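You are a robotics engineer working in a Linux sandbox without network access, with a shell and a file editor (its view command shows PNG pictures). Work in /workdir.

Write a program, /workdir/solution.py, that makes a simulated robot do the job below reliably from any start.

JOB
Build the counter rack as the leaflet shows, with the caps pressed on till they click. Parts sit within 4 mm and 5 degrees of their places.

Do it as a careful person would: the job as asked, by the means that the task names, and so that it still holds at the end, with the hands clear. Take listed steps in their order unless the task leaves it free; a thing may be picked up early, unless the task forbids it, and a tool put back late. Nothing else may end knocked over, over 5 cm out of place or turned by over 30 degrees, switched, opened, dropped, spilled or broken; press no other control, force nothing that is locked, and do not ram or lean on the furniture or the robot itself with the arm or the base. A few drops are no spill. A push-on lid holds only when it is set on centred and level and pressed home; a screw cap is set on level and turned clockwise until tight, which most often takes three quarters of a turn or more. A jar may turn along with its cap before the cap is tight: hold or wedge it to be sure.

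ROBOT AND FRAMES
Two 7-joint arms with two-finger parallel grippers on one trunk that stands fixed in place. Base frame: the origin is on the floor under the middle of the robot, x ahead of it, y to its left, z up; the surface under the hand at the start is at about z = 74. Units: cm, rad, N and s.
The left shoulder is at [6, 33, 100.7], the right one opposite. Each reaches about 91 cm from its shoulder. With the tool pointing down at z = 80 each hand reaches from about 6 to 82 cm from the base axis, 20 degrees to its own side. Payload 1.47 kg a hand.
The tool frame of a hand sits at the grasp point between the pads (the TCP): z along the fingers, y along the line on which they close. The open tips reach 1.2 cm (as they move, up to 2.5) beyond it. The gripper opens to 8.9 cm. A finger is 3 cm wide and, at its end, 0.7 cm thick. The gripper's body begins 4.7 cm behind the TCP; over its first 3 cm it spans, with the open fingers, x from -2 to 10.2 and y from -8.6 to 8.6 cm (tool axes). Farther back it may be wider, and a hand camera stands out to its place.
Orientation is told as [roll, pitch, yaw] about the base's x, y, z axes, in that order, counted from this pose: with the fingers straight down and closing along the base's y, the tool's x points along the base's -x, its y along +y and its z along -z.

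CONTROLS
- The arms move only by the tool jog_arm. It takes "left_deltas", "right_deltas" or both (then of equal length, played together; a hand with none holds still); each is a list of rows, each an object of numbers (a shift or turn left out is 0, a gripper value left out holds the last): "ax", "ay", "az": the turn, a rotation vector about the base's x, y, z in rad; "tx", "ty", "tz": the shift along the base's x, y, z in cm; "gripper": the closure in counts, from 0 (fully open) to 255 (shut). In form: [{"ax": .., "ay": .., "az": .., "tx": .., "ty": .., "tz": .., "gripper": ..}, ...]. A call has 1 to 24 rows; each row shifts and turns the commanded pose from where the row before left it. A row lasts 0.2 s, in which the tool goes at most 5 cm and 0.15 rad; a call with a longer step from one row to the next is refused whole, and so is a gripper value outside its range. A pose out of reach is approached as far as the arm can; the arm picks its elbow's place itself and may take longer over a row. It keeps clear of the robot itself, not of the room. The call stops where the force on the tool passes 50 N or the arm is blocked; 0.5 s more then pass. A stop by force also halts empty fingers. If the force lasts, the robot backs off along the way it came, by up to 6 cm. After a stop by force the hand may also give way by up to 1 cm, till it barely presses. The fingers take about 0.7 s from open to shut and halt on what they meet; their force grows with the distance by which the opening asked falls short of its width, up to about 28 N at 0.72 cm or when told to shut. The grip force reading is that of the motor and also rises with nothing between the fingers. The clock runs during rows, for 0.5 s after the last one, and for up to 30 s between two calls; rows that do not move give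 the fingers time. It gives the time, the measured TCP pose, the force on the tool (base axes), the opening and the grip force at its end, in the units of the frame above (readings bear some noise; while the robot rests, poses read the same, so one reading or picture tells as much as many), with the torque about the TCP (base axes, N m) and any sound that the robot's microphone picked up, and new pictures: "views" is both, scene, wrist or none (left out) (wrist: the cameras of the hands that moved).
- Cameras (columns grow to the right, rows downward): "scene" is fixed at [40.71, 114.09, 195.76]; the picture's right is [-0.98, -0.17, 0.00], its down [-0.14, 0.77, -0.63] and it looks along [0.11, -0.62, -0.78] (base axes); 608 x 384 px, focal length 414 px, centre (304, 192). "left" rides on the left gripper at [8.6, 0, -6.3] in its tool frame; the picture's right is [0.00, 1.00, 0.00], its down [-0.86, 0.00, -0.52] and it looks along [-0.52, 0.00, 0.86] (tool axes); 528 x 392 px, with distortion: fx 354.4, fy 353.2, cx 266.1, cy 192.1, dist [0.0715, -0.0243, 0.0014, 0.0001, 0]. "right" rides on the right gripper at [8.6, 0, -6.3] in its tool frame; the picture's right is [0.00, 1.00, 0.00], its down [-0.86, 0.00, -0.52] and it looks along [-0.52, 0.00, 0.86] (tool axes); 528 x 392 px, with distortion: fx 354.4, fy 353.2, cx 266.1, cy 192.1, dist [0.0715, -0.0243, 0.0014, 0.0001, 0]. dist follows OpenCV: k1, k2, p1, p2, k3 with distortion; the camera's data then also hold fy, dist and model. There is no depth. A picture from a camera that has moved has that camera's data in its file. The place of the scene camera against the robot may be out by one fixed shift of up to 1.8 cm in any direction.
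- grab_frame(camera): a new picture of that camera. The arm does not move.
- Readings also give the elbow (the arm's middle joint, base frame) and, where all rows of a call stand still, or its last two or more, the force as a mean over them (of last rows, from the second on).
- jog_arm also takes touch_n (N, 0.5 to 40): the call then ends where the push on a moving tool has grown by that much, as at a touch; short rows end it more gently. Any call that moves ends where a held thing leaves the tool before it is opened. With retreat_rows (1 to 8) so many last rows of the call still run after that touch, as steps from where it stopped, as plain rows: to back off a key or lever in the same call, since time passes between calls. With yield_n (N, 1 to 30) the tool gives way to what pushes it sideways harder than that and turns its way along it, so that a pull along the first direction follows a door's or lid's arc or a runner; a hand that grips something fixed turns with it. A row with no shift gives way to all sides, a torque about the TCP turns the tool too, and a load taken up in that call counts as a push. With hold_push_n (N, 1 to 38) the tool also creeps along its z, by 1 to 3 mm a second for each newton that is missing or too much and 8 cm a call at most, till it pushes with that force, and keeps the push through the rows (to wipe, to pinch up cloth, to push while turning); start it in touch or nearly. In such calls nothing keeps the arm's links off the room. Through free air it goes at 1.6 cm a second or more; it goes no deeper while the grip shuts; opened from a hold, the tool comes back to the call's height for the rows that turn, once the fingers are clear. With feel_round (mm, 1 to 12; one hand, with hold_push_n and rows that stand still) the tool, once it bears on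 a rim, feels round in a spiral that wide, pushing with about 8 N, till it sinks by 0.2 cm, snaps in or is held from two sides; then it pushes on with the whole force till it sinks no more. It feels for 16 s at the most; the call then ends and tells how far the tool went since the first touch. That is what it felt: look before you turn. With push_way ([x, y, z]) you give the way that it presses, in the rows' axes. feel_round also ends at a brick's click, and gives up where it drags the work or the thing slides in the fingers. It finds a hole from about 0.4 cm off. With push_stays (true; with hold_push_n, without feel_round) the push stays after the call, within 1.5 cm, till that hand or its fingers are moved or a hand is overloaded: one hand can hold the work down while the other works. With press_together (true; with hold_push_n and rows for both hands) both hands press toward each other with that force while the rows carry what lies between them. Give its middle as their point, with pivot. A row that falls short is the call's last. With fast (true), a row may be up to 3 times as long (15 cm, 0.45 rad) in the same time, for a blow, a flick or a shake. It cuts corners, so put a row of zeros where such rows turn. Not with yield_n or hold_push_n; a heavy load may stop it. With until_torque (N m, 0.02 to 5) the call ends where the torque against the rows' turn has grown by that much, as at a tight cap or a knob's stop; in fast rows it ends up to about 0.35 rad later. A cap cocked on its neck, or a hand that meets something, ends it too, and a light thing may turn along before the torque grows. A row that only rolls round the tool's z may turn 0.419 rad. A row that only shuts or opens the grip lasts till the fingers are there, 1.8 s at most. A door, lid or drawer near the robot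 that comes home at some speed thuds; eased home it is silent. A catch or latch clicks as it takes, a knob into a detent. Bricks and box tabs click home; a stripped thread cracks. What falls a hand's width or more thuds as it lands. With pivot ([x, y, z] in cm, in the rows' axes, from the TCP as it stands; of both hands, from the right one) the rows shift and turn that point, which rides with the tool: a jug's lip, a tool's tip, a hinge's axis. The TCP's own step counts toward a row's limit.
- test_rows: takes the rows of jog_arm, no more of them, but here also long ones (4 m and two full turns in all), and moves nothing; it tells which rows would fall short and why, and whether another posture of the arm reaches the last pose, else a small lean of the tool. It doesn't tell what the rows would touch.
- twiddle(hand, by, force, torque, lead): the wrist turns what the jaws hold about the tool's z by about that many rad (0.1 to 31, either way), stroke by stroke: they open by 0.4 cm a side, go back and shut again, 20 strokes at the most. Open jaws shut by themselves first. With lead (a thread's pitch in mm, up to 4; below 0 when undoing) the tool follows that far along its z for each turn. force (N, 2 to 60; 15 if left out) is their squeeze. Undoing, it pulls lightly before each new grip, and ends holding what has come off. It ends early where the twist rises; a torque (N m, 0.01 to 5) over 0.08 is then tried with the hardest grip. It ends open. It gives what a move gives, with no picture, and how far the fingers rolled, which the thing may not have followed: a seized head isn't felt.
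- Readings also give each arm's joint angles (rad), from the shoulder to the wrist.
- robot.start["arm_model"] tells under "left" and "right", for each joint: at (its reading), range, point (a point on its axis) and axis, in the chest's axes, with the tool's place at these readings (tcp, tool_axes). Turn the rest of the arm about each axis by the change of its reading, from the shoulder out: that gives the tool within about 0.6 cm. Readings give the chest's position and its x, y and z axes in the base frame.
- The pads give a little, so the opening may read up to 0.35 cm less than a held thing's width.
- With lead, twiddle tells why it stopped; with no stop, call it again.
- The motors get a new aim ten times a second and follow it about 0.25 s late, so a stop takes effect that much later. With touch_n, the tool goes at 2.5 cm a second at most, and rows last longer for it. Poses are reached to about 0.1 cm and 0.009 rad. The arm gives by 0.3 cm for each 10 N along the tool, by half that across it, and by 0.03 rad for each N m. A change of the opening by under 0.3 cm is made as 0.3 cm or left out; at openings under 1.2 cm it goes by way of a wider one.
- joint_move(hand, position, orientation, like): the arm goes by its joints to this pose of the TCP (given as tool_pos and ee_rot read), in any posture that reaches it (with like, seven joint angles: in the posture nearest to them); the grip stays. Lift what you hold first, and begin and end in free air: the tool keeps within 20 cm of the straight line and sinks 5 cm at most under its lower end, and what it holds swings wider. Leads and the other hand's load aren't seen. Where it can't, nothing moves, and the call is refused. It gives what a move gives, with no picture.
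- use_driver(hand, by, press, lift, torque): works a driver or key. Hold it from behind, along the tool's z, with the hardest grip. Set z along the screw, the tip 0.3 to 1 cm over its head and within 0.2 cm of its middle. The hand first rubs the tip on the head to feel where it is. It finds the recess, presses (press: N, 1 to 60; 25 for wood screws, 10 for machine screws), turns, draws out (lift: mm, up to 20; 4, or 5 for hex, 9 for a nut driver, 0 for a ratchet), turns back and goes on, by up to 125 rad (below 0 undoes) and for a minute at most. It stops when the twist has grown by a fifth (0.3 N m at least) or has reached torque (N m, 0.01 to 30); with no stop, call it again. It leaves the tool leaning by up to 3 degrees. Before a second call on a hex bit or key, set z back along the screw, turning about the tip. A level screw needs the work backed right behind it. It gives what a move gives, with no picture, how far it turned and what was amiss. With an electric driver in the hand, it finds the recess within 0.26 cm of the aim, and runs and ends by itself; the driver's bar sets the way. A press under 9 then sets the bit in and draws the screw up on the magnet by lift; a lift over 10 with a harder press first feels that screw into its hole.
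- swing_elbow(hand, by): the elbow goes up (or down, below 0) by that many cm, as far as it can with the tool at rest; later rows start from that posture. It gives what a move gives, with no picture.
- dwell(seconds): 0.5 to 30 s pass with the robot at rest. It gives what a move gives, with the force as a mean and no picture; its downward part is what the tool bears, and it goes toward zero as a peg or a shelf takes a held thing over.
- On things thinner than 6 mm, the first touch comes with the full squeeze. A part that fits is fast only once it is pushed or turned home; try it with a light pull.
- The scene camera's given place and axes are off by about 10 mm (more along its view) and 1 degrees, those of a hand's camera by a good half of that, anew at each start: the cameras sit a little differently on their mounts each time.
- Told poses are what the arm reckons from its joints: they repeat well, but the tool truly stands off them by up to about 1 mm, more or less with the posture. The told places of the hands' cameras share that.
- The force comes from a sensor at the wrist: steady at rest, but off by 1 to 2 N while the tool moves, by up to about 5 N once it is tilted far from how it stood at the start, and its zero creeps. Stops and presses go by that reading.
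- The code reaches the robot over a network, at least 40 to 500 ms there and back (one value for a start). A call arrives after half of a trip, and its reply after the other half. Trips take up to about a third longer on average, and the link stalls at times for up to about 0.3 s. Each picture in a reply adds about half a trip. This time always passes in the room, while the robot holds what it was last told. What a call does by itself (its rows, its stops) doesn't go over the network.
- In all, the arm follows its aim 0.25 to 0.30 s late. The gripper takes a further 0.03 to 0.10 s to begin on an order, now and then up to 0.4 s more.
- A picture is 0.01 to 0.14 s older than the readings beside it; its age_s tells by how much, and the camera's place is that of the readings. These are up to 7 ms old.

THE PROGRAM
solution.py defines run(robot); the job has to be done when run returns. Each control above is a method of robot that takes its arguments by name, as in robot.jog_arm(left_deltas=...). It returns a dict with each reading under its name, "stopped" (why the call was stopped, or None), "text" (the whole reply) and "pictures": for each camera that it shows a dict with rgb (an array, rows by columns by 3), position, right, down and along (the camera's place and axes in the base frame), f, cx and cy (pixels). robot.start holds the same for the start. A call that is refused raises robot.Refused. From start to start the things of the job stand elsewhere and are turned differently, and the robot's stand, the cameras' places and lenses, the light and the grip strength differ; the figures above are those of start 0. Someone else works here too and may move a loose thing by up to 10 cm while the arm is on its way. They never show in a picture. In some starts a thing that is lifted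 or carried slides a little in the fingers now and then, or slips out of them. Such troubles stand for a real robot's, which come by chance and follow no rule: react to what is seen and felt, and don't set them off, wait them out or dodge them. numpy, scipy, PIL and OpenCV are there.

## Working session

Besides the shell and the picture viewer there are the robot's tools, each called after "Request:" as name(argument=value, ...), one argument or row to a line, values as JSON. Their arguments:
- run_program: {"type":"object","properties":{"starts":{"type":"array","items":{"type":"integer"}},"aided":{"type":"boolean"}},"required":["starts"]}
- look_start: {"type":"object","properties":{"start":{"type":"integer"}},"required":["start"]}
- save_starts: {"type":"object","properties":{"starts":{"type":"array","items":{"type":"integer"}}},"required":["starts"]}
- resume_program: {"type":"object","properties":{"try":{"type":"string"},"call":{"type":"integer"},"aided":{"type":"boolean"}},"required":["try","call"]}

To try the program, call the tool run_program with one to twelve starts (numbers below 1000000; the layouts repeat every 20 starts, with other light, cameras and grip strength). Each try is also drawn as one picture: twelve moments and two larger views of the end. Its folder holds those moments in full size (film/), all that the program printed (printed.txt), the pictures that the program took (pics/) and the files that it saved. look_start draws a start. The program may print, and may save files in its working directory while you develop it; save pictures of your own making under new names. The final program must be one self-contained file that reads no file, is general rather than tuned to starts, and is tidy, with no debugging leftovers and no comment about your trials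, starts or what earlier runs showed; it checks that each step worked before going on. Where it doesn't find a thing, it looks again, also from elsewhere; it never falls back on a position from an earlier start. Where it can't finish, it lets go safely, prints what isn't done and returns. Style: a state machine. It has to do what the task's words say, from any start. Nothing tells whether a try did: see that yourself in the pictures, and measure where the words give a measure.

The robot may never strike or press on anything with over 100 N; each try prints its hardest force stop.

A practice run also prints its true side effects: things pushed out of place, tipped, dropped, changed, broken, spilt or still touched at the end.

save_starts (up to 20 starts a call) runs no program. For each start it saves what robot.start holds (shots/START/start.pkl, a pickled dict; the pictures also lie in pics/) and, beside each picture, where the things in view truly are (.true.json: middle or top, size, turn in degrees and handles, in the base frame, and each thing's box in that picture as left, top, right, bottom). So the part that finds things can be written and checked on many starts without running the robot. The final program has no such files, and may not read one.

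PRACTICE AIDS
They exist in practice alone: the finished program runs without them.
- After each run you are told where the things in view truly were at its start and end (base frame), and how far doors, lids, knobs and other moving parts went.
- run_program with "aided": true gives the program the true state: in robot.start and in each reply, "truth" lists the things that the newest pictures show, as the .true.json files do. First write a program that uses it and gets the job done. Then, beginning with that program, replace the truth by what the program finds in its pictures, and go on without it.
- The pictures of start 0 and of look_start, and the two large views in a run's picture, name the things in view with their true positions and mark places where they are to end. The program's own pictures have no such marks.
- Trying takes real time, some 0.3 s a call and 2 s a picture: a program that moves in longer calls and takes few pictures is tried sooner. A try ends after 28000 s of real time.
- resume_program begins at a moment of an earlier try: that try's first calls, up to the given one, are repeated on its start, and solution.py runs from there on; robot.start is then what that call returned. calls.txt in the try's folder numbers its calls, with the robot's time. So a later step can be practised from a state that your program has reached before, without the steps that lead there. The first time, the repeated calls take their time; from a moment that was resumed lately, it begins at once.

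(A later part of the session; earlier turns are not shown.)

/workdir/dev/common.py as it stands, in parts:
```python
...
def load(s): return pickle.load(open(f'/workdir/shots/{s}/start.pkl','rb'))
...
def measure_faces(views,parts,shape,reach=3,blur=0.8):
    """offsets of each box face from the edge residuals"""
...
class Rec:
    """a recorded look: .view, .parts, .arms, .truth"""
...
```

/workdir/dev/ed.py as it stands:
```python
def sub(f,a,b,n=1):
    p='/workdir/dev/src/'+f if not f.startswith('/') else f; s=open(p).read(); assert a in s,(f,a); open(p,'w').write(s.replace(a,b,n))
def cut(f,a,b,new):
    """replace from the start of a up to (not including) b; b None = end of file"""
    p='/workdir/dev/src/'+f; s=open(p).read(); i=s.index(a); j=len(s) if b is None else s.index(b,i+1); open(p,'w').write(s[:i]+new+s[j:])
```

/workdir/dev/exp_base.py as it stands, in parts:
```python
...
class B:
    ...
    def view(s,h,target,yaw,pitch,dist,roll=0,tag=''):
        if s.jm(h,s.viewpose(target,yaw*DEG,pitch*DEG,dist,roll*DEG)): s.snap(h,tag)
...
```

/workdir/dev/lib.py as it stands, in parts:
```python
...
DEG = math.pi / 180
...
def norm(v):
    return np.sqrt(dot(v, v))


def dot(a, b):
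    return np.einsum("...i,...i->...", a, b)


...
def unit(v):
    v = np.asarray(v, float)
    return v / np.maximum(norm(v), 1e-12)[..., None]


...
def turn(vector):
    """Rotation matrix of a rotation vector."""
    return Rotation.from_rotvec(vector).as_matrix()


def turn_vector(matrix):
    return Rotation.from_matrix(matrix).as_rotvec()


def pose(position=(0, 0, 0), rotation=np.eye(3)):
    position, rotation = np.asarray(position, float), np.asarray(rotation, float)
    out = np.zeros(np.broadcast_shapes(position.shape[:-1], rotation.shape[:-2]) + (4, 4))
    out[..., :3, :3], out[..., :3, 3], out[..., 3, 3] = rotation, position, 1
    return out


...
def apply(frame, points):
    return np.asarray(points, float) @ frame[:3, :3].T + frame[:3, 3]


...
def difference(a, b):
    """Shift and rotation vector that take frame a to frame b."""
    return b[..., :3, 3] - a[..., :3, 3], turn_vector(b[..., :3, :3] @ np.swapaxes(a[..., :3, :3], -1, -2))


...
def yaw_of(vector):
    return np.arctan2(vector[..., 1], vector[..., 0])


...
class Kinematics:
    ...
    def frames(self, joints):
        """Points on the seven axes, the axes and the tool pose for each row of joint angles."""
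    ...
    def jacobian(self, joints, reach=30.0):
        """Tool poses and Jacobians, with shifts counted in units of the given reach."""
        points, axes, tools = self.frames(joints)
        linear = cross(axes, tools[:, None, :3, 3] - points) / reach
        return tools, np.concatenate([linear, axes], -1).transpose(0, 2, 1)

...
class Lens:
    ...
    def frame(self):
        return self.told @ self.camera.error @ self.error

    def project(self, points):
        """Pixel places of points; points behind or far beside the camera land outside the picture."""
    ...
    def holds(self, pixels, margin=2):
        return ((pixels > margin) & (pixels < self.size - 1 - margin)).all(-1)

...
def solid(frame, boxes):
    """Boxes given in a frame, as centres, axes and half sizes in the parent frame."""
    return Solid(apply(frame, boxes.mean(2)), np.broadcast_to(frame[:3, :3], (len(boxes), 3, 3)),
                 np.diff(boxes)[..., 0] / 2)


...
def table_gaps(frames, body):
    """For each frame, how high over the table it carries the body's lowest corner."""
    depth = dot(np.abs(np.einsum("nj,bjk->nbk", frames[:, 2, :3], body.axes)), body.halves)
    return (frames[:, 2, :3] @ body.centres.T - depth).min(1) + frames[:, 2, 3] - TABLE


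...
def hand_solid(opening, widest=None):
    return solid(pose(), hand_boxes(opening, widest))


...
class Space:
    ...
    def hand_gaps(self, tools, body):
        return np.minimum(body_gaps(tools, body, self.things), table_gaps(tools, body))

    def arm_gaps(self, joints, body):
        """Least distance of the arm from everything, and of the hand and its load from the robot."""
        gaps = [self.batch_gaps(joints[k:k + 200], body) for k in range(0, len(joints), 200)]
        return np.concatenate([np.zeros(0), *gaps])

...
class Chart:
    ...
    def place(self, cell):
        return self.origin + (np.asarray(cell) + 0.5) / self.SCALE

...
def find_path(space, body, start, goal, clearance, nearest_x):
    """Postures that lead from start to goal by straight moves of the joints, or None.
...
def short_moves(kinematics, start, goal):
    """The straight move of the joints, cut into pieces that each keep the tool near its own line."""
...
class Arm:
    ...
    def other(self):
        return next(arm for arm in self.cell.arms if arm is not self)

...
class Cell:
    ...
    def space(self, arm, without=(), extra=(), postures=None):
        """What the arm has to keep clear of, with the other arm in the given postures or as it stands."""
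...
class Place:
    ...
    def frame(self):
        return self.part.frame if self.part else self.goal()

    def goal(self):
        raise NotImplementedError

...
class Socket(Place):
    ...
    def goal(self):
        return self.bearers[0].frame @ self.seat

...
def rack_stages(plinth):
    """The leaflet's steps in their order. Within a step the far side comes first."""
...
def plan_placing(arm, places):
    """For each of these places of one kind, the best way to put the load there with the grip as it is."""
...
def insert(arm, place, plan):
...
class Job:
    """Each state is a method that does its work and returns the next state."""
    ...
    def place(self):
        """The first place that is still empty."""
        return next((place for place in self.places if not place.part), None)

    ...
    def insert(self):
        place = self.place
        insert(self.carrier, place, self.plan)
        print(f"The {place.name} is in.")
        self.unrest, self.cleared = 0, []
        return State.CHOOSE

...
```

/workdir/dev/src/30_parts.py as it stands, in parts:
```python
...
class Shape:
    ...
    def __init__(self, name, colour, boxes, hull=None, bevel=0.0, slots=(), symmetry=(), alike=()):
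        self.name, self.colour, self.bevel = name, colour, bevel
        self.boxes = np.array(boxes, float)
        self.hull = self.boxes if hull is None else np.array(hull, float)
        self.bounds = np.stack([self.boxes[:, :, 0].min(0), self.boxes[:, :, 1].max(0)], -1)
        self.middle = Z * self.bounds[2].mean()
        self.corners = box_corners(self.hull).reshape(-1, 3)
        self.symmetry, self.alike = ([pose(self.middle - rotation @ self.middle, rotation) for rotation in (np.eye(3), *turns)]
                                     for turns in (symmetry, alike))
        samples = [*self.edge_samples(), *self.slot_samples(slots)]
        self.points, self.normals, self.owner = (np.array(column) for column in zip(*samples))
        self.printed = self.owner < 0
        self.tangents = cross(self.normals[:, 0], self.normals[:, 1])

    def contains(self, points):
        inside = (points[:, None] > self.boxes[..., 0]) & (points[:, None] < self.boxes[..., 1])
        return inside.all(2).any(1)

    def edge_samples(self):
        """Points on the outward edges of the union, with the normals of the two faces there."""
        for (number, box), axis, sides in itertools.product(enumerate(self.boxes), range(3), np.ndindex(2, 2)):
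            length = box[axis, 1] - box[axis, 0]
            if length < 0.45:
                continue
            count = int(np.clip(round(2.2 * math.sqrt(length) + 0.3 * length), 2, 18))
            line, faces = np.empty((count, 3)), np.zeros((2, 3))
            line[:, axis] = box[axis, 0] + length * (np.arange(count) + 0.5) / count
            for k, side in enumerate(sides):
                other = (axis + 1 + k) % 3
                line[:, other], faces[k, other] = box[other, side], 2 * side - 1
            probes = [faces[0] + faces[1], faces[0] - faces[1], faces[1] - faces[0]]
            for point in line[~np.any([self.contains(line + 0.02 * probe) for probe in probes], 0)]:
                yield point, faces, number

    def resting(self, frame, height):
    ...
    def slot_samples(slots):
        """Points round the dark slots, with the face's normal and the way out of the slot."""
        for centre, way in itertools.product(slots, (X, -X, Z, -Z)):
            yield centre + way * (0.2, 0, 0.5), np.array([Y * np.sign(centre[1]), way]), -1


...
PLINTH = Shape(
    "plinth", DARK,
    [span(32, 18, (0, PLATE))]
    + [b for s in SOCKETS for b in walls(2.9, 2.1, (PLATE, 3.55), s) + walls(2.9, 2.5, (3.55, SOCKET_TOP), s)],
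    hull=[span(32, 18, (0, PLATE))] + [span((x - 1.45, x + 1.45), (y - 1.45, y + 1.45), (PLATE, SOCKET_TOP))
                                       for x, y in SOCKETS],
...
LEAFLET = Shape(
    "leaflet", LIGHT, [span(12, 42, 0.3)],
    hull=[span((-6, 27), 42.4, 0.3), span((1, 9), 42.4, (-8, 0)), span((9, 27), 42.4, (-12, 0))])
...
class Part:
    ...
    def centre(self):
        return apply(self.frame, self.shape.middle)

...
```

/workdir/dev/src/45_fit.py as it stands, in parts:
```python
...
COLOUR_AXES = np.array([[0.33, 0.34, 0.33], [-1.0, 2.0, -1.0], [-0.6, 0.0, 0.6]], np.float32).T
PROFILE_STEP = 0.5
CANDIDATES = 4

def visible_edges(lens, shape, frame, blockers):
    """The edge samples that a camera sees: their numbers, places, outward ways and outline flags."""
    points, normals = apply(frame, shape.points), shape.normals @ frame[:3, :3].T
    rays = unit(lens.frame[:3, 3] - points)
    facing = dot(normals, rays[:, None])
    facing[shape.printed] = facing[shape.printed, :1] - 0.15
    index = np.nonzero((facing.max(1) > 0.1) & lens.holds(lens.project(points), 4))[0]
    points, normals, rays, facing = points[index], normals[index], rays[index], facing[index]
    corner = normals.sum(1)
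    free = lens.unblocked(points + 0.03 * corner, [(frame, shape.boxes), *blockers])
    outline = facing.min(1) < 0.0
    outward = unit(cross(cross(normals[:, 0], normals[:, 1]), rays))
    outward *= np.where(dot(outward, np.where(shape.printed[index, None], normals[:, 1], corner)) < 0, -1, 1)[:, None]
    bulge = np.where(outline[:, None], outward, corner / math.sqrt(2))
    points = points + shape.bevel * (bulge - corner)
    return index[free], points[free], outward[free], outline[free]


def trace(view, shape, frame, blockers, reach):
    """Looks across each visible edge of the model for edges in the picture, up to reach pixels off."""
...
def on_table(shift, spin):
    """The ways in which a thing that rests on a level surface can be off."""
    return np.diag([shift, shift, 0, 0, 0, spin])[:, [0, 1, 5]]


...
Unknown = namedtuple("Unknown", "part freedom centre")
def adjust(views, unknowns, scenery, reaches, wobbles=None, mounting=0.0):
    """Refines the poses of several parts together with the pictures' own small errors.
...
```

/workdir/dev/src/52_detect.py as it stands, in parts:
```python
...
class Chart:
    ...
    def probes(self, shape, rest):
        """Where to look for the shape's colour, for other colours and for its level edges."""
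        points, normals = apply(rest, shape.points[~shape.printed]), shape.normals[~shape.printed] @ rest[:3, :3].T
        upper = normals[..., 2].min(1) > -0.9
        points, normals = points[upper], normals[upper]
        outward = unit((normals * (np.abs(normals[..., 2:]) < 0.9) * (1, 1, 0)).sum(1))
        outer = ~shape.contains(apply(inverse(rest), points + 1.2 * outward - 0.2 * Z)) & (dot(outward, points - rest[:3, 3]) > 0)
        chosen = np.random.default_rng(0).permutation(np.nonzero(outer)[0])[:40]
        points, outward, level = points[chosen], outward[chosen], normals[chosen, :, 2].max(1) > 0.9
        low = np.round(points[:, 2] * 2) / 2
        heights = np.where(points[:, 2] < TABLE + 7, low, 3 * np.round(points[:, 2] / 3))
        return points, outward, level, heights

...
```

View /workdir/tmp/a.png

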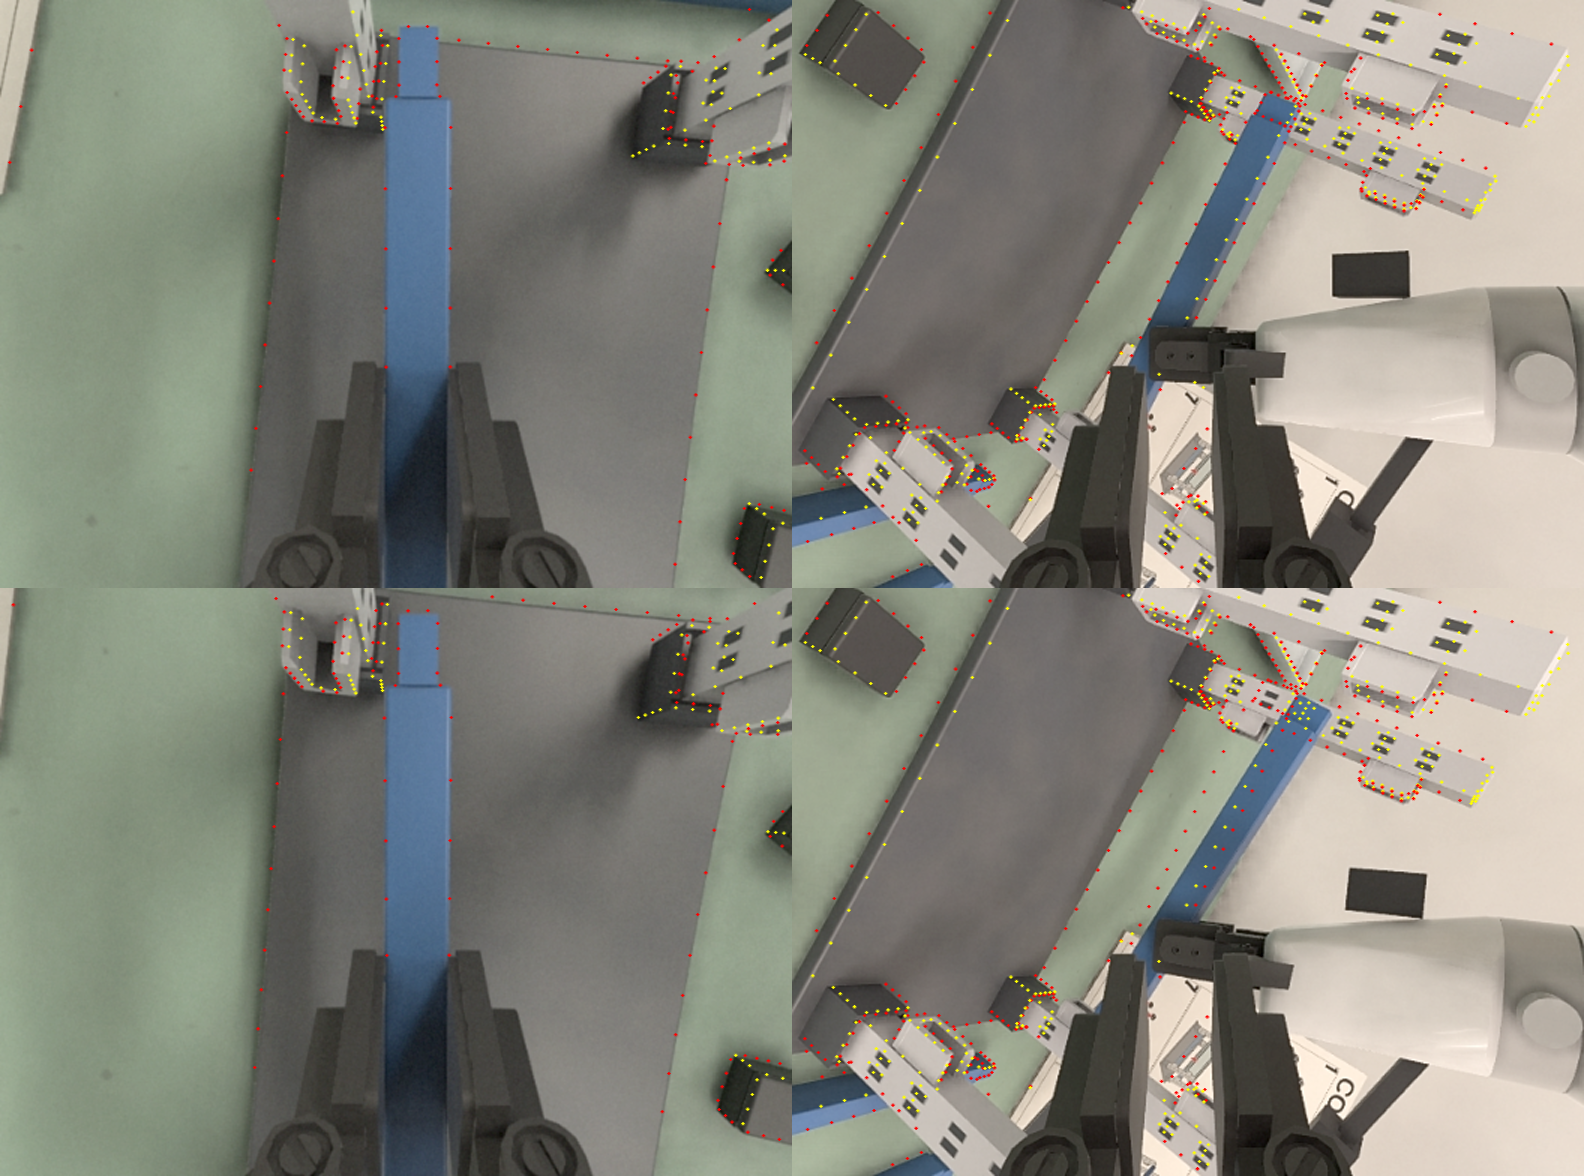

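```bash
cd /workdir && python3 - <<'EOF'
import sys; sys.path.insert(0,'dev')
from ed import *
sub('30_parts.py','''        self.points, self.normals, self.owner = (np.array(column) for column in zip(*samples))
''','''        self.points, self.normals, self.owner, self.spacing = (np.array(column) for column in zip(*samples))
''')
sub('30_parts.py','''        """Points on the outward edges of the union, with the normals of the two faces there."""''',
'''        """Points on the outward edges of the union, with the normals of the two faces there.

        Two in three are meant for near views alone; these tell their spacing.
        """''')
sub('30_parts.py','''            count = int(np.clip(round(2.2 * math.sqrt(length) + 0.3 * length), 2, 18))
''','''            count = 3 * int(np.clip(round(2.2 * math.sqrt(length) + 0.3 * length), 2, 18))
''')
sub('30_parts.py','''            for point in line[~np.any([self.contains(line + 0.02 * probe) for probe in probes], 0)]:
                yield point, faces, number
''','''            for k in np.nonzero(~np.any([self.contains(line + 0.02 * probe) for probe in probes], 0))[0]:
                yield line[k], faces, number, np.inf if k % 3 == 1 else length / count
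''')
sub('30_parts.py','''np.array([Y * np.sign(centre[1]), way]), -1
''','''np.array([Y * np.sign(centre[1]), way]), -1, np.inf
''')
sub('45_fit.py','''    points, normals = apply(frame, shape.points), shape.normals @ frame[:3, :3].T
    rays = unit(lens.frame[:3, 3] - points)
    facing = dot(normals, rays[:, None])
    facing[shape.printed] = facing[shape.printed, :1] - 0.15
    index = np.nonzero((facing.max(1) > 0.1) & lens.holds(lens.project(points), 4))[0]
    points, normals, rays, facing = points[index], normals[index], rays[index], facing[index]
''','''    points = apply(frame, shape.points)
    rays = lens.frame[:3, 3] - points
    index = np.nonzero(shape.spacing * lens.focal[0] > SAMPLE_PIXELS * norm(rays))[0]
    points, normals, rays, printed = points[index], shape.normals[index] @ frame[:3, :3].T, unit(rays[index]), shape.printed[index]
    facing = dot(normals, rays[:, None])
    facing[printed] = facing[printed, :1] - 0.15
    seen = (facing.max(1) > 0.1) & lens.holds(lens.project(points), 4)
    index, points, normals, rays, facing = (column[seen] for column in (index, points, normals, rays, facing))
''')
sub('45_fit.py','PROFILE_STEP = 0.5\n','PROFILE_STEP, SAMPLE_PIXELS = 0.5, 5.0\n')
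sub('52_detect.py','''        points, normals = apply(rest, shape.points[~shape.printed]), shape.normals[~shape.printed] @ rest[:3, :3].T
''','''        coarse = np.isinf(shape.spacing) & ~shape.printed
        points, normals = apply(rest, shape.points[coarse]), shape.normals[coarse] @ rest[:3, :3].T
''')
EOF
python3 dev/build.py dev/log.py
cat > tmp/t14.py <<'EOF'
import sys,glob,os; sys.path.insert(0,'/workdir/dev')
from common import *; from lib import *
np.set_printoptions(precision=2,suppress=True,linewidth=200)
run=sys.argv[1]; PL=np.array([float(v) for v in sys.argv[2:4]]+[74.])
ns=sorted(int(os.path.basename(f)[:-4]) for f in glob.glob(f'runs/{run}/rec/*.pkl'))
# unique views that see the plinth
last={}; keep=[]
for n in ns:
    d=pickle.load(open(f'runs/{run}/rec/{n}.pkl','rb')); p=np.r_[d['pic']['position'],10*np.array(d['pic']['along'])]
    if d['h'] in last and norm(p-last[d['h']])<3: continue
    last[d['h']]=p; keep.append(n)
cams={}; Rs=[Rec(run,keep[k],cams) for k in range(14,min(len(keep),60))]
err0={h:c.error.copy() for h,c in cams.items()}
Rs=[Rec(run,keep[k],cams) for k in range(12)]+Rs
pl=[p for p in Rs[-1].parts if p.shape is PLINTH][0]; print('belief',pl.frame[:3,3]); pl.frame=pose(PL,turn(Z*np.round(yaw_of(pl.frame[:3,0])/DEG/90)*90*DEG))
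V=[]
for r in Rs:
    r.view.blockers+= [p.blocker for p in r.parts if p.shape is not PLINTH and p.shape is not LEAFLET]
    t=trace(r.view,PLINTH,pl.frame,[],3)
    if t and len(t.index)>60: V.append(r.view)
U=[Unknown(pl,on_table(1e-4,1e-6),pl.centre)]
adjust(V,U,[],(10,6,3,2),[0.1]*len(V),mounting=0.5)
for h,c in cams.items(): print(h,'survey',err0[h][:3,3],turn_vector(err0[h][:3,:3])/DEG,'all',c.error[:3,3],turn_vector(c.error[:3,:3])/DEG)
E=np.array([np.r_[v.error[:3,3],turn_vector(v.error[:3,:3])/DEG] for v in V]); print(len(V),'wobble rms',np.sqrt((E**2).mean(0)),'max',np.abs(E).max(0))
b,s=measure_faces(V,[pl],PLINTH,2,.7); D=np.where(s<.012,b-PLINTH.boxes,np.nan); print(D[0].ravel()); print(np.nanmean(D[1:].reshape(4,8,6),0)); print(np.nanmean(D[1:].reshape(4,8,6)[:,[0,1,4,5],:2].reshape(4,-1),1),np.nanmean(D[1:].reshape(4,8,6)[:,[2,3,6,7],2:4].reshape(4,-1),1))
EOF
export OMP_NUM_THREADS=1 OPENBLAS_NUM_THREADS=1; (python3 -W ignore tmp/t14.py 008_start9 66 10 > tmp/o1 2>&1 & python3 -W ignore tmp/t14.py 008_start12 71 10 > tmp/o2 2>&1; wait); cat tmp/o1 tmp/o2
```

```text
belief [66.04  9.88 74.  ]
left survey [-0.26  0.04 -0.77] [ 0.27 -0.54 -0.3 ] all [-0.21  0.18 -0.7 ] [ 0.37 -0.63 -0.25]
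right survey [ 0.14 -0.05 -0.37] [ 0.32  0.54 -0.05] all [ 0.04 -0.02 -0.23] [ 0.39  0.65 -0.02]
42 wobble rms [0.04 0.08 0.07 0.09 0.08 0.07] max [0.1  0.24 0.24 0.28 0.3  0.22]
[ 0.01 -0.01  0.01 -0.01  0.12 -0.03]
[[  nan   nan   nan -0.01   nan   nan]
 [  nan -0.01   nan  0.     nan   nan]
 [  nan   nan   nan   nan   nan   nan]
 [  nan   nan   nan   nan   nan   nan]
 [-0.03  0.01   nan   nan   nan   nan]
 [  nan -0.     nan   nan   nan   nan]
 [  nan   nan -0.    0.02   nan   nan]
 [  nan   nan -0.01  0.01   nan -0.  ]]
[-0.01 -0.01   nan   nan] [-0.01   nan   nan  0.01]
belief [70.97 10.16 74.  ]
left survey [-0.03 -0.52  0.56] [-0.14  0.2  -0.77] all [-0.08 -0.41  0.59] [-0.14  0.24 -0.75]
right survey [ 0.46 -0.64 -0.11] [ 0.18  0.   -0.23] all [ 0.57 -0.47 -0.18] [ 0.36 -0.04 -0.25]
25 wobble rms [0.03 0.05 0.05 0.1  0.07 0.07] max [0.08 0.16 0.14 0.34 0.16 0.24]
[ 0.01 -0.04  0.02 -0.02 -0.03 -0.  ]
[[  nan   nan   nan   nan   nan   nan]
 [  nan   nan   nan   nan   nan   nan]
 [  nan   nan   nan   nan   nan   nan]
 [  nan   nan   nan   nan   nan   nan]
 [-0.01  0.02   nan   nan   nan   nan]
 [-0.01  0.02   nan   nan   nan   nan]
 [  nan   nan   nan   nan   nan   nan]
 [  nan   nan   nan   nan   nan   nan]]
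[ nan  nan 0.01  nan] [nan nan nan nan]
```

```bash
cd /workdir && cat > tmp/t15.py <<'EOF'
import re,glob,numpy as np
np.set_printoptions(precision=3,suppress=True,linewidth=200)
seqs=[]
for f in glob.glob('runs/008_*/log.txt'):
    last={}; cur={}
    for l in open(f):
        m=re.search(r'(jog_arm|joint_move) (left|right) (\d+) (?:\[(.*?)\])? *(\d*) -> \[(.*?)\]',l)
        if not m: continue
        h=m[2]; p=np.array(m[6].split(),float)
        if m[1]=='jog_arm' and 'STOP' not in l and h in last and cur.get(h) is not None:
            d=np.array(m[4].split(),float)[:3]; cur[h].append((d,p-last[h]-d))
        else:
            cur[h]=[]; seqs.append(cur[h])
        last[h]=p
E=np.array([e for s in seqs for d,e in s]); D=np.array([d for s in seqs for d,e in s]); n=np.linalg.norm(D,axis=1)
for a,b in ((-1,0),(0,.15),(.15,.5),(.5,2),(2,50)):
    k=(n>a)&(n<=b); print(a,b,k.sum(),'rms',np.sqrt((E[k]**2).mean(0)),'mean',E[k].mean(0),'along',np.mean((E[k]*D[k]).sum(1)/(n[k]+1e-9)).round(3))
A=np.array([(s[i][1],s[i+1][1]) for s in seqs for i in range(len(s)-1)]); print('lag1',(A[:,0]*A[:,1]).mean(0)/(A[:,0]**2).mean(0))
for m in (1,2,4,8): print(m,np.sqrt(np.mean([np.sum([e for d,e in s[:m]],0)**2 for s in seqs if len(s)>=m],0)))
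EOF
python3 tmp/t15.py; grep -h "STOP" runs/008_*/log.txt | sed 's/.*STOP//' | sed 's/[0-9]\+/N/g' | cut -c1-330 | sort | uniq -c | sort -rn | head -8; grep -h -o "|[^|]*" runs/008_*/log.txt | sed 's/[-0-9.]\+/N/g' | cut -c1-200| sort | uniq -c | sort -rn | head
```

```text
-1 0 244 rms [0.036 0.056 0.039] mean [-0.004 -0.001 -0.001] along 0.0
0 0.15 139 rms [0.043 0.056 0.048] mean [-0.002  0.001 -0.004] along 0.009
0.15 0.5 95 rms [0.057 0.065 0.065] mean [-0.011 -0.018 -0.013] along 0.001
0.5 2 152 rms [0.097 0.122 0.099] mean [-0.015  0.001  0.003] along -0.033
2 50 345 rms [0.059 0.053 0.077] mean [-0.005  0.003 -0.   ] along -0.011
lag1 [-0.066 -0.258 -0.383]
1 [0.058 0.073 0.063]
2 [0.071 0.09  0.062]
4 [0.059 0.067 0.074]
8 [0.203 0.101 0.108]
     80  stopped in row N (left hand): the force on the tool changed by as much as was asked; the commanded pose now lies on the row's line, as far along as the tool got left joints allow a turn about the tool's z of: [N.N, -N.N]|stopped in row N (left hand): the force on the tool changed by as much as was asked; the commanded pose now 
     25  stopped in row N (right hand): the force on the tool changed by as much as was asked; the commanded pose now lies on the row's line, as far along as the tool got right joints allow a turn about the tool's z of: [N.N, -N.N]|stopped in row N (right hand): the force on the tool changed by as much as was asked; the commanded pose n
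      1  stopped (left hand): the held thing left the tool; the commanded pose is now the measured one stopped (left hand): the held thing left the tool; the commanded pose is now the measured one
     80 |stopped in row N (left hand): the force on the tool changed by as much as was asked; the commanded pose now lies on the row's line, as far along as the tool got
     25 |stopped in row N (right hand): the force on the tool changed by as much as was asked; the commanded pose now lies on the row's line, as far along as the tool got
      1 |heard: thud, thud
```

```bash
cd /workdir && for r in 9 0 12 2; do grep -B4 "refused" runs/008_start$r/log.txt | grep -v "\] INSERT\|\] ROUTE\|RECOVER\|^--" | sed -e 's/ *\(left\|right\) joints allow.*//' -e 's/(np.float.*//' -e 's/  */ /g' | cut -c1-120 | uniq -f2 | head -14; echo; done; grep -n "refus" runs/008_start9/calls.txt | head -3
```

```text
[289 403s] insert left near right upright cost 1.5 drop 0.0
[290 406s] joint_move right 0 -> [ 45.39 -43.95 112.18] F [ 0.4 0.1 -0.6] op 1.43 
[292 407s] joint_move right 0 -> [ 38.74 -56.44 114.62] F [ 1. -0.1 -0.5] op 1.43 
[293 407s] !! INSERT joint_move was refused: it found no way there; nothing moved 
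[293 407s] insert left near right upright cost 1.5 drop 0.0
[295 409s] joint_move right 0 -> [ 42.79 -49.66 113.57] F [ 0.4 -0.1 -0.7] op 1.43 
[296 409s] !! INSERT joint_move was refused: it found no way there; nothing moved 
[296 409s] insert left near right upright cost 1.5 drop 0.0
[298 411s] joint_move right 0 -> [ 41.35 -47.5 115.23] F [ 0.6 0.2 -0.7] op 1.43 
[299 411s] !! INSERT joint_move was refused: it found no way there; nothing moved 

[242 444s] HAND_OVER
[242 444s] handover from left at [-0.87 0. 12. ] z [ 0.87 -0. -0.5 ] y [-0. -1. -0.]
[243 448s] joint_move left 0 -> [ 54.24 21.95 100.81] F [-0.6 0. -1.5] op 2.0 
[245 452s] joint_move right 0 -> [ 42.87 -51.9 112.38] F [0.5 0.4 0.3] op 1.43 
[246 452s] !! HAND_OVER joint_move was refused: it found no way there; nothing moved 
[310 564s] insert left lower far beam cost 6.9 drop 1.2
[312 567s] joint_move right 0 -> [ 45.3 -44.31 110.92] F [0.5 0. 0.1] op 3.43 
[313 567s] !! INSERT joint_move was refused: it found no way there; nothing moved 
[313 567s] insert left lower far beam cost 6.9 drop 1.2
[315 570s] joint_move right 0 -> [ 41.47 -51.19 108.96] F [0.4 0.1 0.4] op 3.43 
[316 570s] !! INSERT joint_move was refused: it found no way there; nothing moved 
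[316 570s] insert left lower far beam cost 6.9 drop 1.2
[318 574s] joint_move right 0 -> [ 38.31 -42.14 118.68] F [ 0.7 -0.3 0.1] op 3.43 
[319 574s] !! INSERT joint_move was refused: it found no way there; nothing moved 

[166 234s] SET_DOWN
[166 234s] set down left [ 37.62 -22.67 74. ] [0. 0. 1.] cost 1.0
[167 239s] joint_move left 0 -> [ 58.64 -13.14 100.27] F [-1.5 0.8 -1. ] op 2.01 
[169 242s] joint_move right 0 -> [ 45.12 -50.09 113.44] F [ 0.2 -0.2 -0.5] op 1.53 
[170 242s] !! SET_DOWN joint_move was refused: it found no way there; nothing moved 
[215 318s] insert left near left upright cost 1.5 drop 0.0
[216 320s] joint_move left 0 -> [71.95 58.15 95.39] F [ 0.5 0.2 -0.8] op 2.01 
[218 323s] joint_move right 0 -> [ 43.11 -48.89 115.87] F [ 0.4 0.1 -0.3] op 1.53 
[219 323s] !! INSERT joint_move was refused: it found no way there; nothing moved 
[219 323s] insert left near left upright cost 1.2 drop 0.0
[221 325s] joint_move right 0 -> [ 43.99 -47.63 116.19] F [ 0.5 -0.1 0.1] op 1.53 
[222 325s] !! INSERT joint_move was refused: it found no way there; nothing moved 
[222 325s] insert left near left upright cost 1.2 drop 0.0
[224 327s] joint_move right 0 -> [ 42.92 -53.51 108.69] F [ 0.3 -0.2 0.3] op 1.53 

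[463 840s] HAND_OVER
[463 840s] handover from left at [10.16 0. 1.25] z [-0.87 0. -0.5 ] y [-0. -1. -0.]
[464 843s] joint_move left 0 -> [38.15 5.34 97.69] F [ 0.3 -1.2 -0.8] op 1.4 
[466 847s] joint_move right 0 -> [ 48.38 -40.15 108.75] F [ 0.2 0. -0.5] op 3.46 
[467 847s] !! HAND_OVER joint_move was refused: it found no way there; nothing moved 
```

```bash
cd /workdir && cat >> dev/common.py <<'EOF'
def job_at(run,n,robot=None):
    """a Job with the beliefs of a recorded look"""
    import lib as L
    r=Rec(run,n)
    class R: start=load(int(run.split('start')[1])%20); Refused=Exception
    j=L.Job(robot or R()); c=j.cell; c.unseen=[]; c.parts=r.parts
    for a in c.arms:
        d=r.arms[a.name]; a.tool,a.opening,a.joints,a.grip=d['tool'],d['opening'],d['joints'],d['grip']; a.pinch=a.opening
        a.load=None if d['load'] is None else c.parts[d['load']]
    j.stages=L.rack_stages([p for p in c.parts if p.shape is L.PLINTH][0])
    for pl in j.places:
        pl.part=next((p for p in c.parts if p.done and p.shape is pl.shape and L.norm(p.centre-L.apply(pl.goal(),p.shape.middle))<1.2),None)
    return j
EOF
cat > tmp/t16.py <<'EOF'
import sys; sys.path.insert(0,'/workdir/dev')
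from common import *; from lib import *
np.set_printoptions(precision=2,suppress=True,linewidth=200)
for run,n in (('008_start9',289),('008_start0',310),('008_start12',215)):
    j=job_at(run,n); a=j.carrier; plan=plan_placing(a,[j.place])[0]; K=a.kinematics
    print(run,j.place.name,a.name,a.tool[:3,3],a.joints)
    a.other.joints=np.array(load(0)[a.other.name+'_joint angles'])+[-.6*(1 if a.name=='left' else -1),0,0,0,0,0,0]
    q=a.joints
    for p in find_path(j.cell.space(a,postures=()),a.body,a.joints,plan.joints,2.8,33):
        for g in short_moves(K,q,p):
            F=K.frames(np.linspace(q,g,15)); T=F[2]; P=T[:,:3,3]
            print('  ',g,P[-1],'astray %.1f sink %.1f turn %.2f'%(norm(P-np.linspace(P[0],P[-1],15)).max(),min(P[0,2],P[-1,2])-P[:,2].min(),norm(difference(T[0],T[-1])[1])),'stretch %.1f'%norm(F[0][-1,4]-F[0][-1,0]),'elbow',F[0][-1,3],'tool z',T[-1,:3,2],'sv %.3f'%np.linalg.svd(K.jacobian(g)[1][0])[1][-1]); q=g
EOF
python3 tmp/t16.py
```

```text
008_start9 near right upright left [89.61 49.26 90.44] [-0.25  1.06  0.21  1.09  0.7  -0.06 -0.89]
   [ 0.33  0.55  0.38  1.47  1.62 -0.63 -1.36] [ 72.7    9.42 105.45] astray 6.3 sink 0.0 turn 0.16 stretch 55.9 elbow [ 23.79  24.84 123.09] tool z [ 0.89 -0.04 -0.46] sv 0.131
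   [ 0.61  0.67  0.48  1.66  1.46 -1.01 -1.07] [58.7  -3.43 96.2 ] astray 1.1 sink 0.0 turn 0.15 stretch 52.5 elbow [ 22.45  18.56 120.84] tool z [ 0.87  0.   -0.5 ] sv 0.244
008_start0 lower far beam left [50.17  3.79 92.83] [-0.43  0.27  1.2   2.1   2.3  -0.29  1.91]
   [0.21 0.24 0.44 2.01 0.05 0.27 1.35] [57.38 -5.47 98.52] astray 7.2 sink 0.0 turn 2.85 stretch 45.1 elbow [ 16.72  28.45 128.09] tool z [ 0.43 -0.43 -0.79] sv 0.209
   [ 0.85  0.21 -0.32  1.92 -2.21  0.83  0.79] [ 68.7    7.   113.06] astray 8.5 sink 2.0 turn 2.85 stretch 47.1 elbow [ 14.4   25.94 128.37] tool z [0.99 0.1  0.06] sv 0.374
   [ 0.77  0.42 -0.29  1.93 -2.3   0.88  1.1 ] [ 71.27   9.19 100.7 ] astray 0.3 sink 0.0 turn 0.10 stretch 47.0 elbow [ 18.95  22.5  125.36] tool z [0.99 0.11 0.  ] sv 0.390
008_start12 near left upright left [74.69 60.61 90.65] [-0.09  1.05 -0.18  0.81 -0.65  1.26 -1.48]
   [-0.2   0.84 -0.07  0.93 -0.4   1.3  -1.32] [71.92 58.28 95.08] astray 0.5 sink 0.0 turn 0.47 stretch 62.6 elbow [ 30.78  38.33 116.31] tool z [-0.02  0.43 -0.9 ] sv 0.171
   [-0.24  0.65  0.06  1.26  0.17  1.29 -0.07] [68.65 40.89 91.98] astray 1.2 sink 0.1 turn 1.47 stretch 59.0 elbow [ 27.43  37.87 120.78] tool z [-0.02 -0.21 -0.98] sv 0.256
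   [-0.28  0.46  0.2   1.59  0.73  1.28  1.19] [64.34 24.25 96.41] astray 0.8 sink 0.0 turn 1.49 stretch 53.9 elbow [ 23.33  36.91 124.58] tool z [ 0.   -0.71 -0.71] sv 0.348
```

```bash
cd /workdir && sed -n '208,222p' runs/008_start12/calls.txt; cat > tmp/t17.py <<'EOF'
import sys; sys.path.insert(0,'/workdir/dev')
from common import *; from lib import *
np.set_printoptions(precision=1,suppress=True,linewidth=200)
for run,n in (('008_start9',289),('008_start0',310),('008_start12',215)):
    j=job_at(run,n); a=j.carrier; plan=plan_placing(a,[j.place])[0]; K=a.kinematics
    a.other.joints=np.array(load(0)[a.other.name+'_joint angles'])+[-.6*(1 if a.name=='left' else -1),0,0,0,0,0,0]
    q=a.joints; sp=j.cell.space(a,postures=()); print(run)
    for p in find_path(sp,a.body,a.joints,plan.joints,2.8,33):
        for g in short_moves(K,q,p):
            Q=np.linspace(q,g,12); T=K.frames(Q)[2]; q=g
            print('  load',sp.hand_gaps(T,solid(a.grip,a.load.shape.hull)),'\n  hand',sp.hand_gaps(T,hand_solid(a.opening)),'\n  arm ',sp.arm_gaps(Q,a.body),'low',table_gaps(T,a.body).min())
EOF
python3 tmp/t17.py
```

```text
208 309.2 s grab_frame
209 311.4 s jog_arm
210 314.1 s jog_arm
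211 315.5 s jog_arm
212 318.1 s jog_arm
213 318.4 s grab_frame
214 320.1 s joint_move
215 322.9 s joint_move
216 324.7 s joint_move
217 327.2 s joint_move
218 330.6 s joint_move
219 330.9 s grab_frame
220 332.5 s jog_arm
221 335.3 s jog_arm
222 336.8 s jog_arm
008_start9
  load [1.7 4.  4.  4.  4.  4.  4.  4.  4.  4.  4.  4. ] 
  hand [4.  4.  4.  4.  4.  3.  3.1 3.2 4.  4.  4.  4. ] 
  arm  [4. 4. 4. 4. 4. 4. 4. 4. 4. 4. 4. 4.] low 4.497029008962883
  load [4.  4.  4.  4.  3.5 2.9 4.  4.  4.  4.  4.  4. ] 
  hand [4. 4. 4. 4. 4. 4. 4. 4. 4. 4. 4. 4.] 
  arm  [4. 4. 4. 4. 4. 4. 4. 4. 4. 4. 4. 4.] low 10.199999995162841
008_start0
  load [4.  4.  4.  4.  4.  4.  4.  4.  3.8 3.4 3.2 3.4] 
  hand [4.  4.  4.  4.  4.  4.  4.  4.  3.6 3.2 3.1 3.1] 
  arm  [4. 4. 4. 4. 4. 4. 4. 4. 4. 4. 4. 4.] low 10.244648884059728
  load [3.4 3.7 4.  3.7 4.  4.  4.  4.  3.9 4.  4.  4. ] 
  hand [3.1 3.3 3.4 3.5 4.  4.  4.  4.  4.  4.  4.  4. ] 
  arm  [4. 4. 4. 4. 4. 4. 4. 4. 4. 4. 4. 4.] low 15.929743323752433
  load [4.  4.  4.  4.  4.  4.  4.  4.  4.  4.  3.9 2.9] 
  hand [4.  4.  4.  4.  4.  4.  4.  4.  4.  4.  4.  3.1] 
  arm  [4. 4. 4. 4. 4. 4. 4. 4. 4. 4. 4. 4.] low 20.609111224237296
008_start12
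  load [4.  4.  4.  3.5 3.3 3.8 4.  4.  4.  4.  4.  4. ] 
  hand [4. 4. 4. 4. 4. 4. 4. 4. 4. 4. 4. 4.] 
  arm  [4. 4. 4. 4. 4. 4. 4. 4. 4. 4. 4. 4.] low 4.413617114577818
  load [4. 4. 4. 4. 4. 4. 4. 4. 4. 4. 4. 4.] 
  hand [4. 4. 4. 4. 4. 4. 4. 4. 4. 4. 4. 4.] 
  arm  [4. 4. 4. 4. 4. 4. 4. 4. 4. 4. 4. 4.] low 7.759299375991759
  load [4. 4. 4. 4. 4. 4. 4. 4. 4. 4. 4. 4.] 
  hand [4. 4. 4. 4. 4. 4. 4. 4. 4. 4. 4. 4.] 
  arm  [4. 4. 4. 4. 4. 4. 4. 4. 4. 4. 4. 4.] low 7.6524602989018575
```

```bash
cd /workdir && wc -l dev/src/*.py
```

```text
    15 dev/src/00_head.py
    91 dev/src/10_geometry.py
   111 dev/src/20_kinematics.py
   160 dev/src/30_parts.py
    26 dev/src/35_hand.py
   110 dev/src/40_camera.py
   173 dev/src/45_fit.py
   137 dev/src/50_collision.py
   164 dev/src/52_detect.py
   120 dev/src/55_motion.py
   222 dev/src/60_robot.py
    80 dev/src/62_grasps.py
   161 dev/src/64_places.py
   214 dev/src/66_routes.py
   167 dev/src/70_sight.py
   153 dev/src/72_skills.py
   208 dev/src/80_machine.py
  2312 total
```

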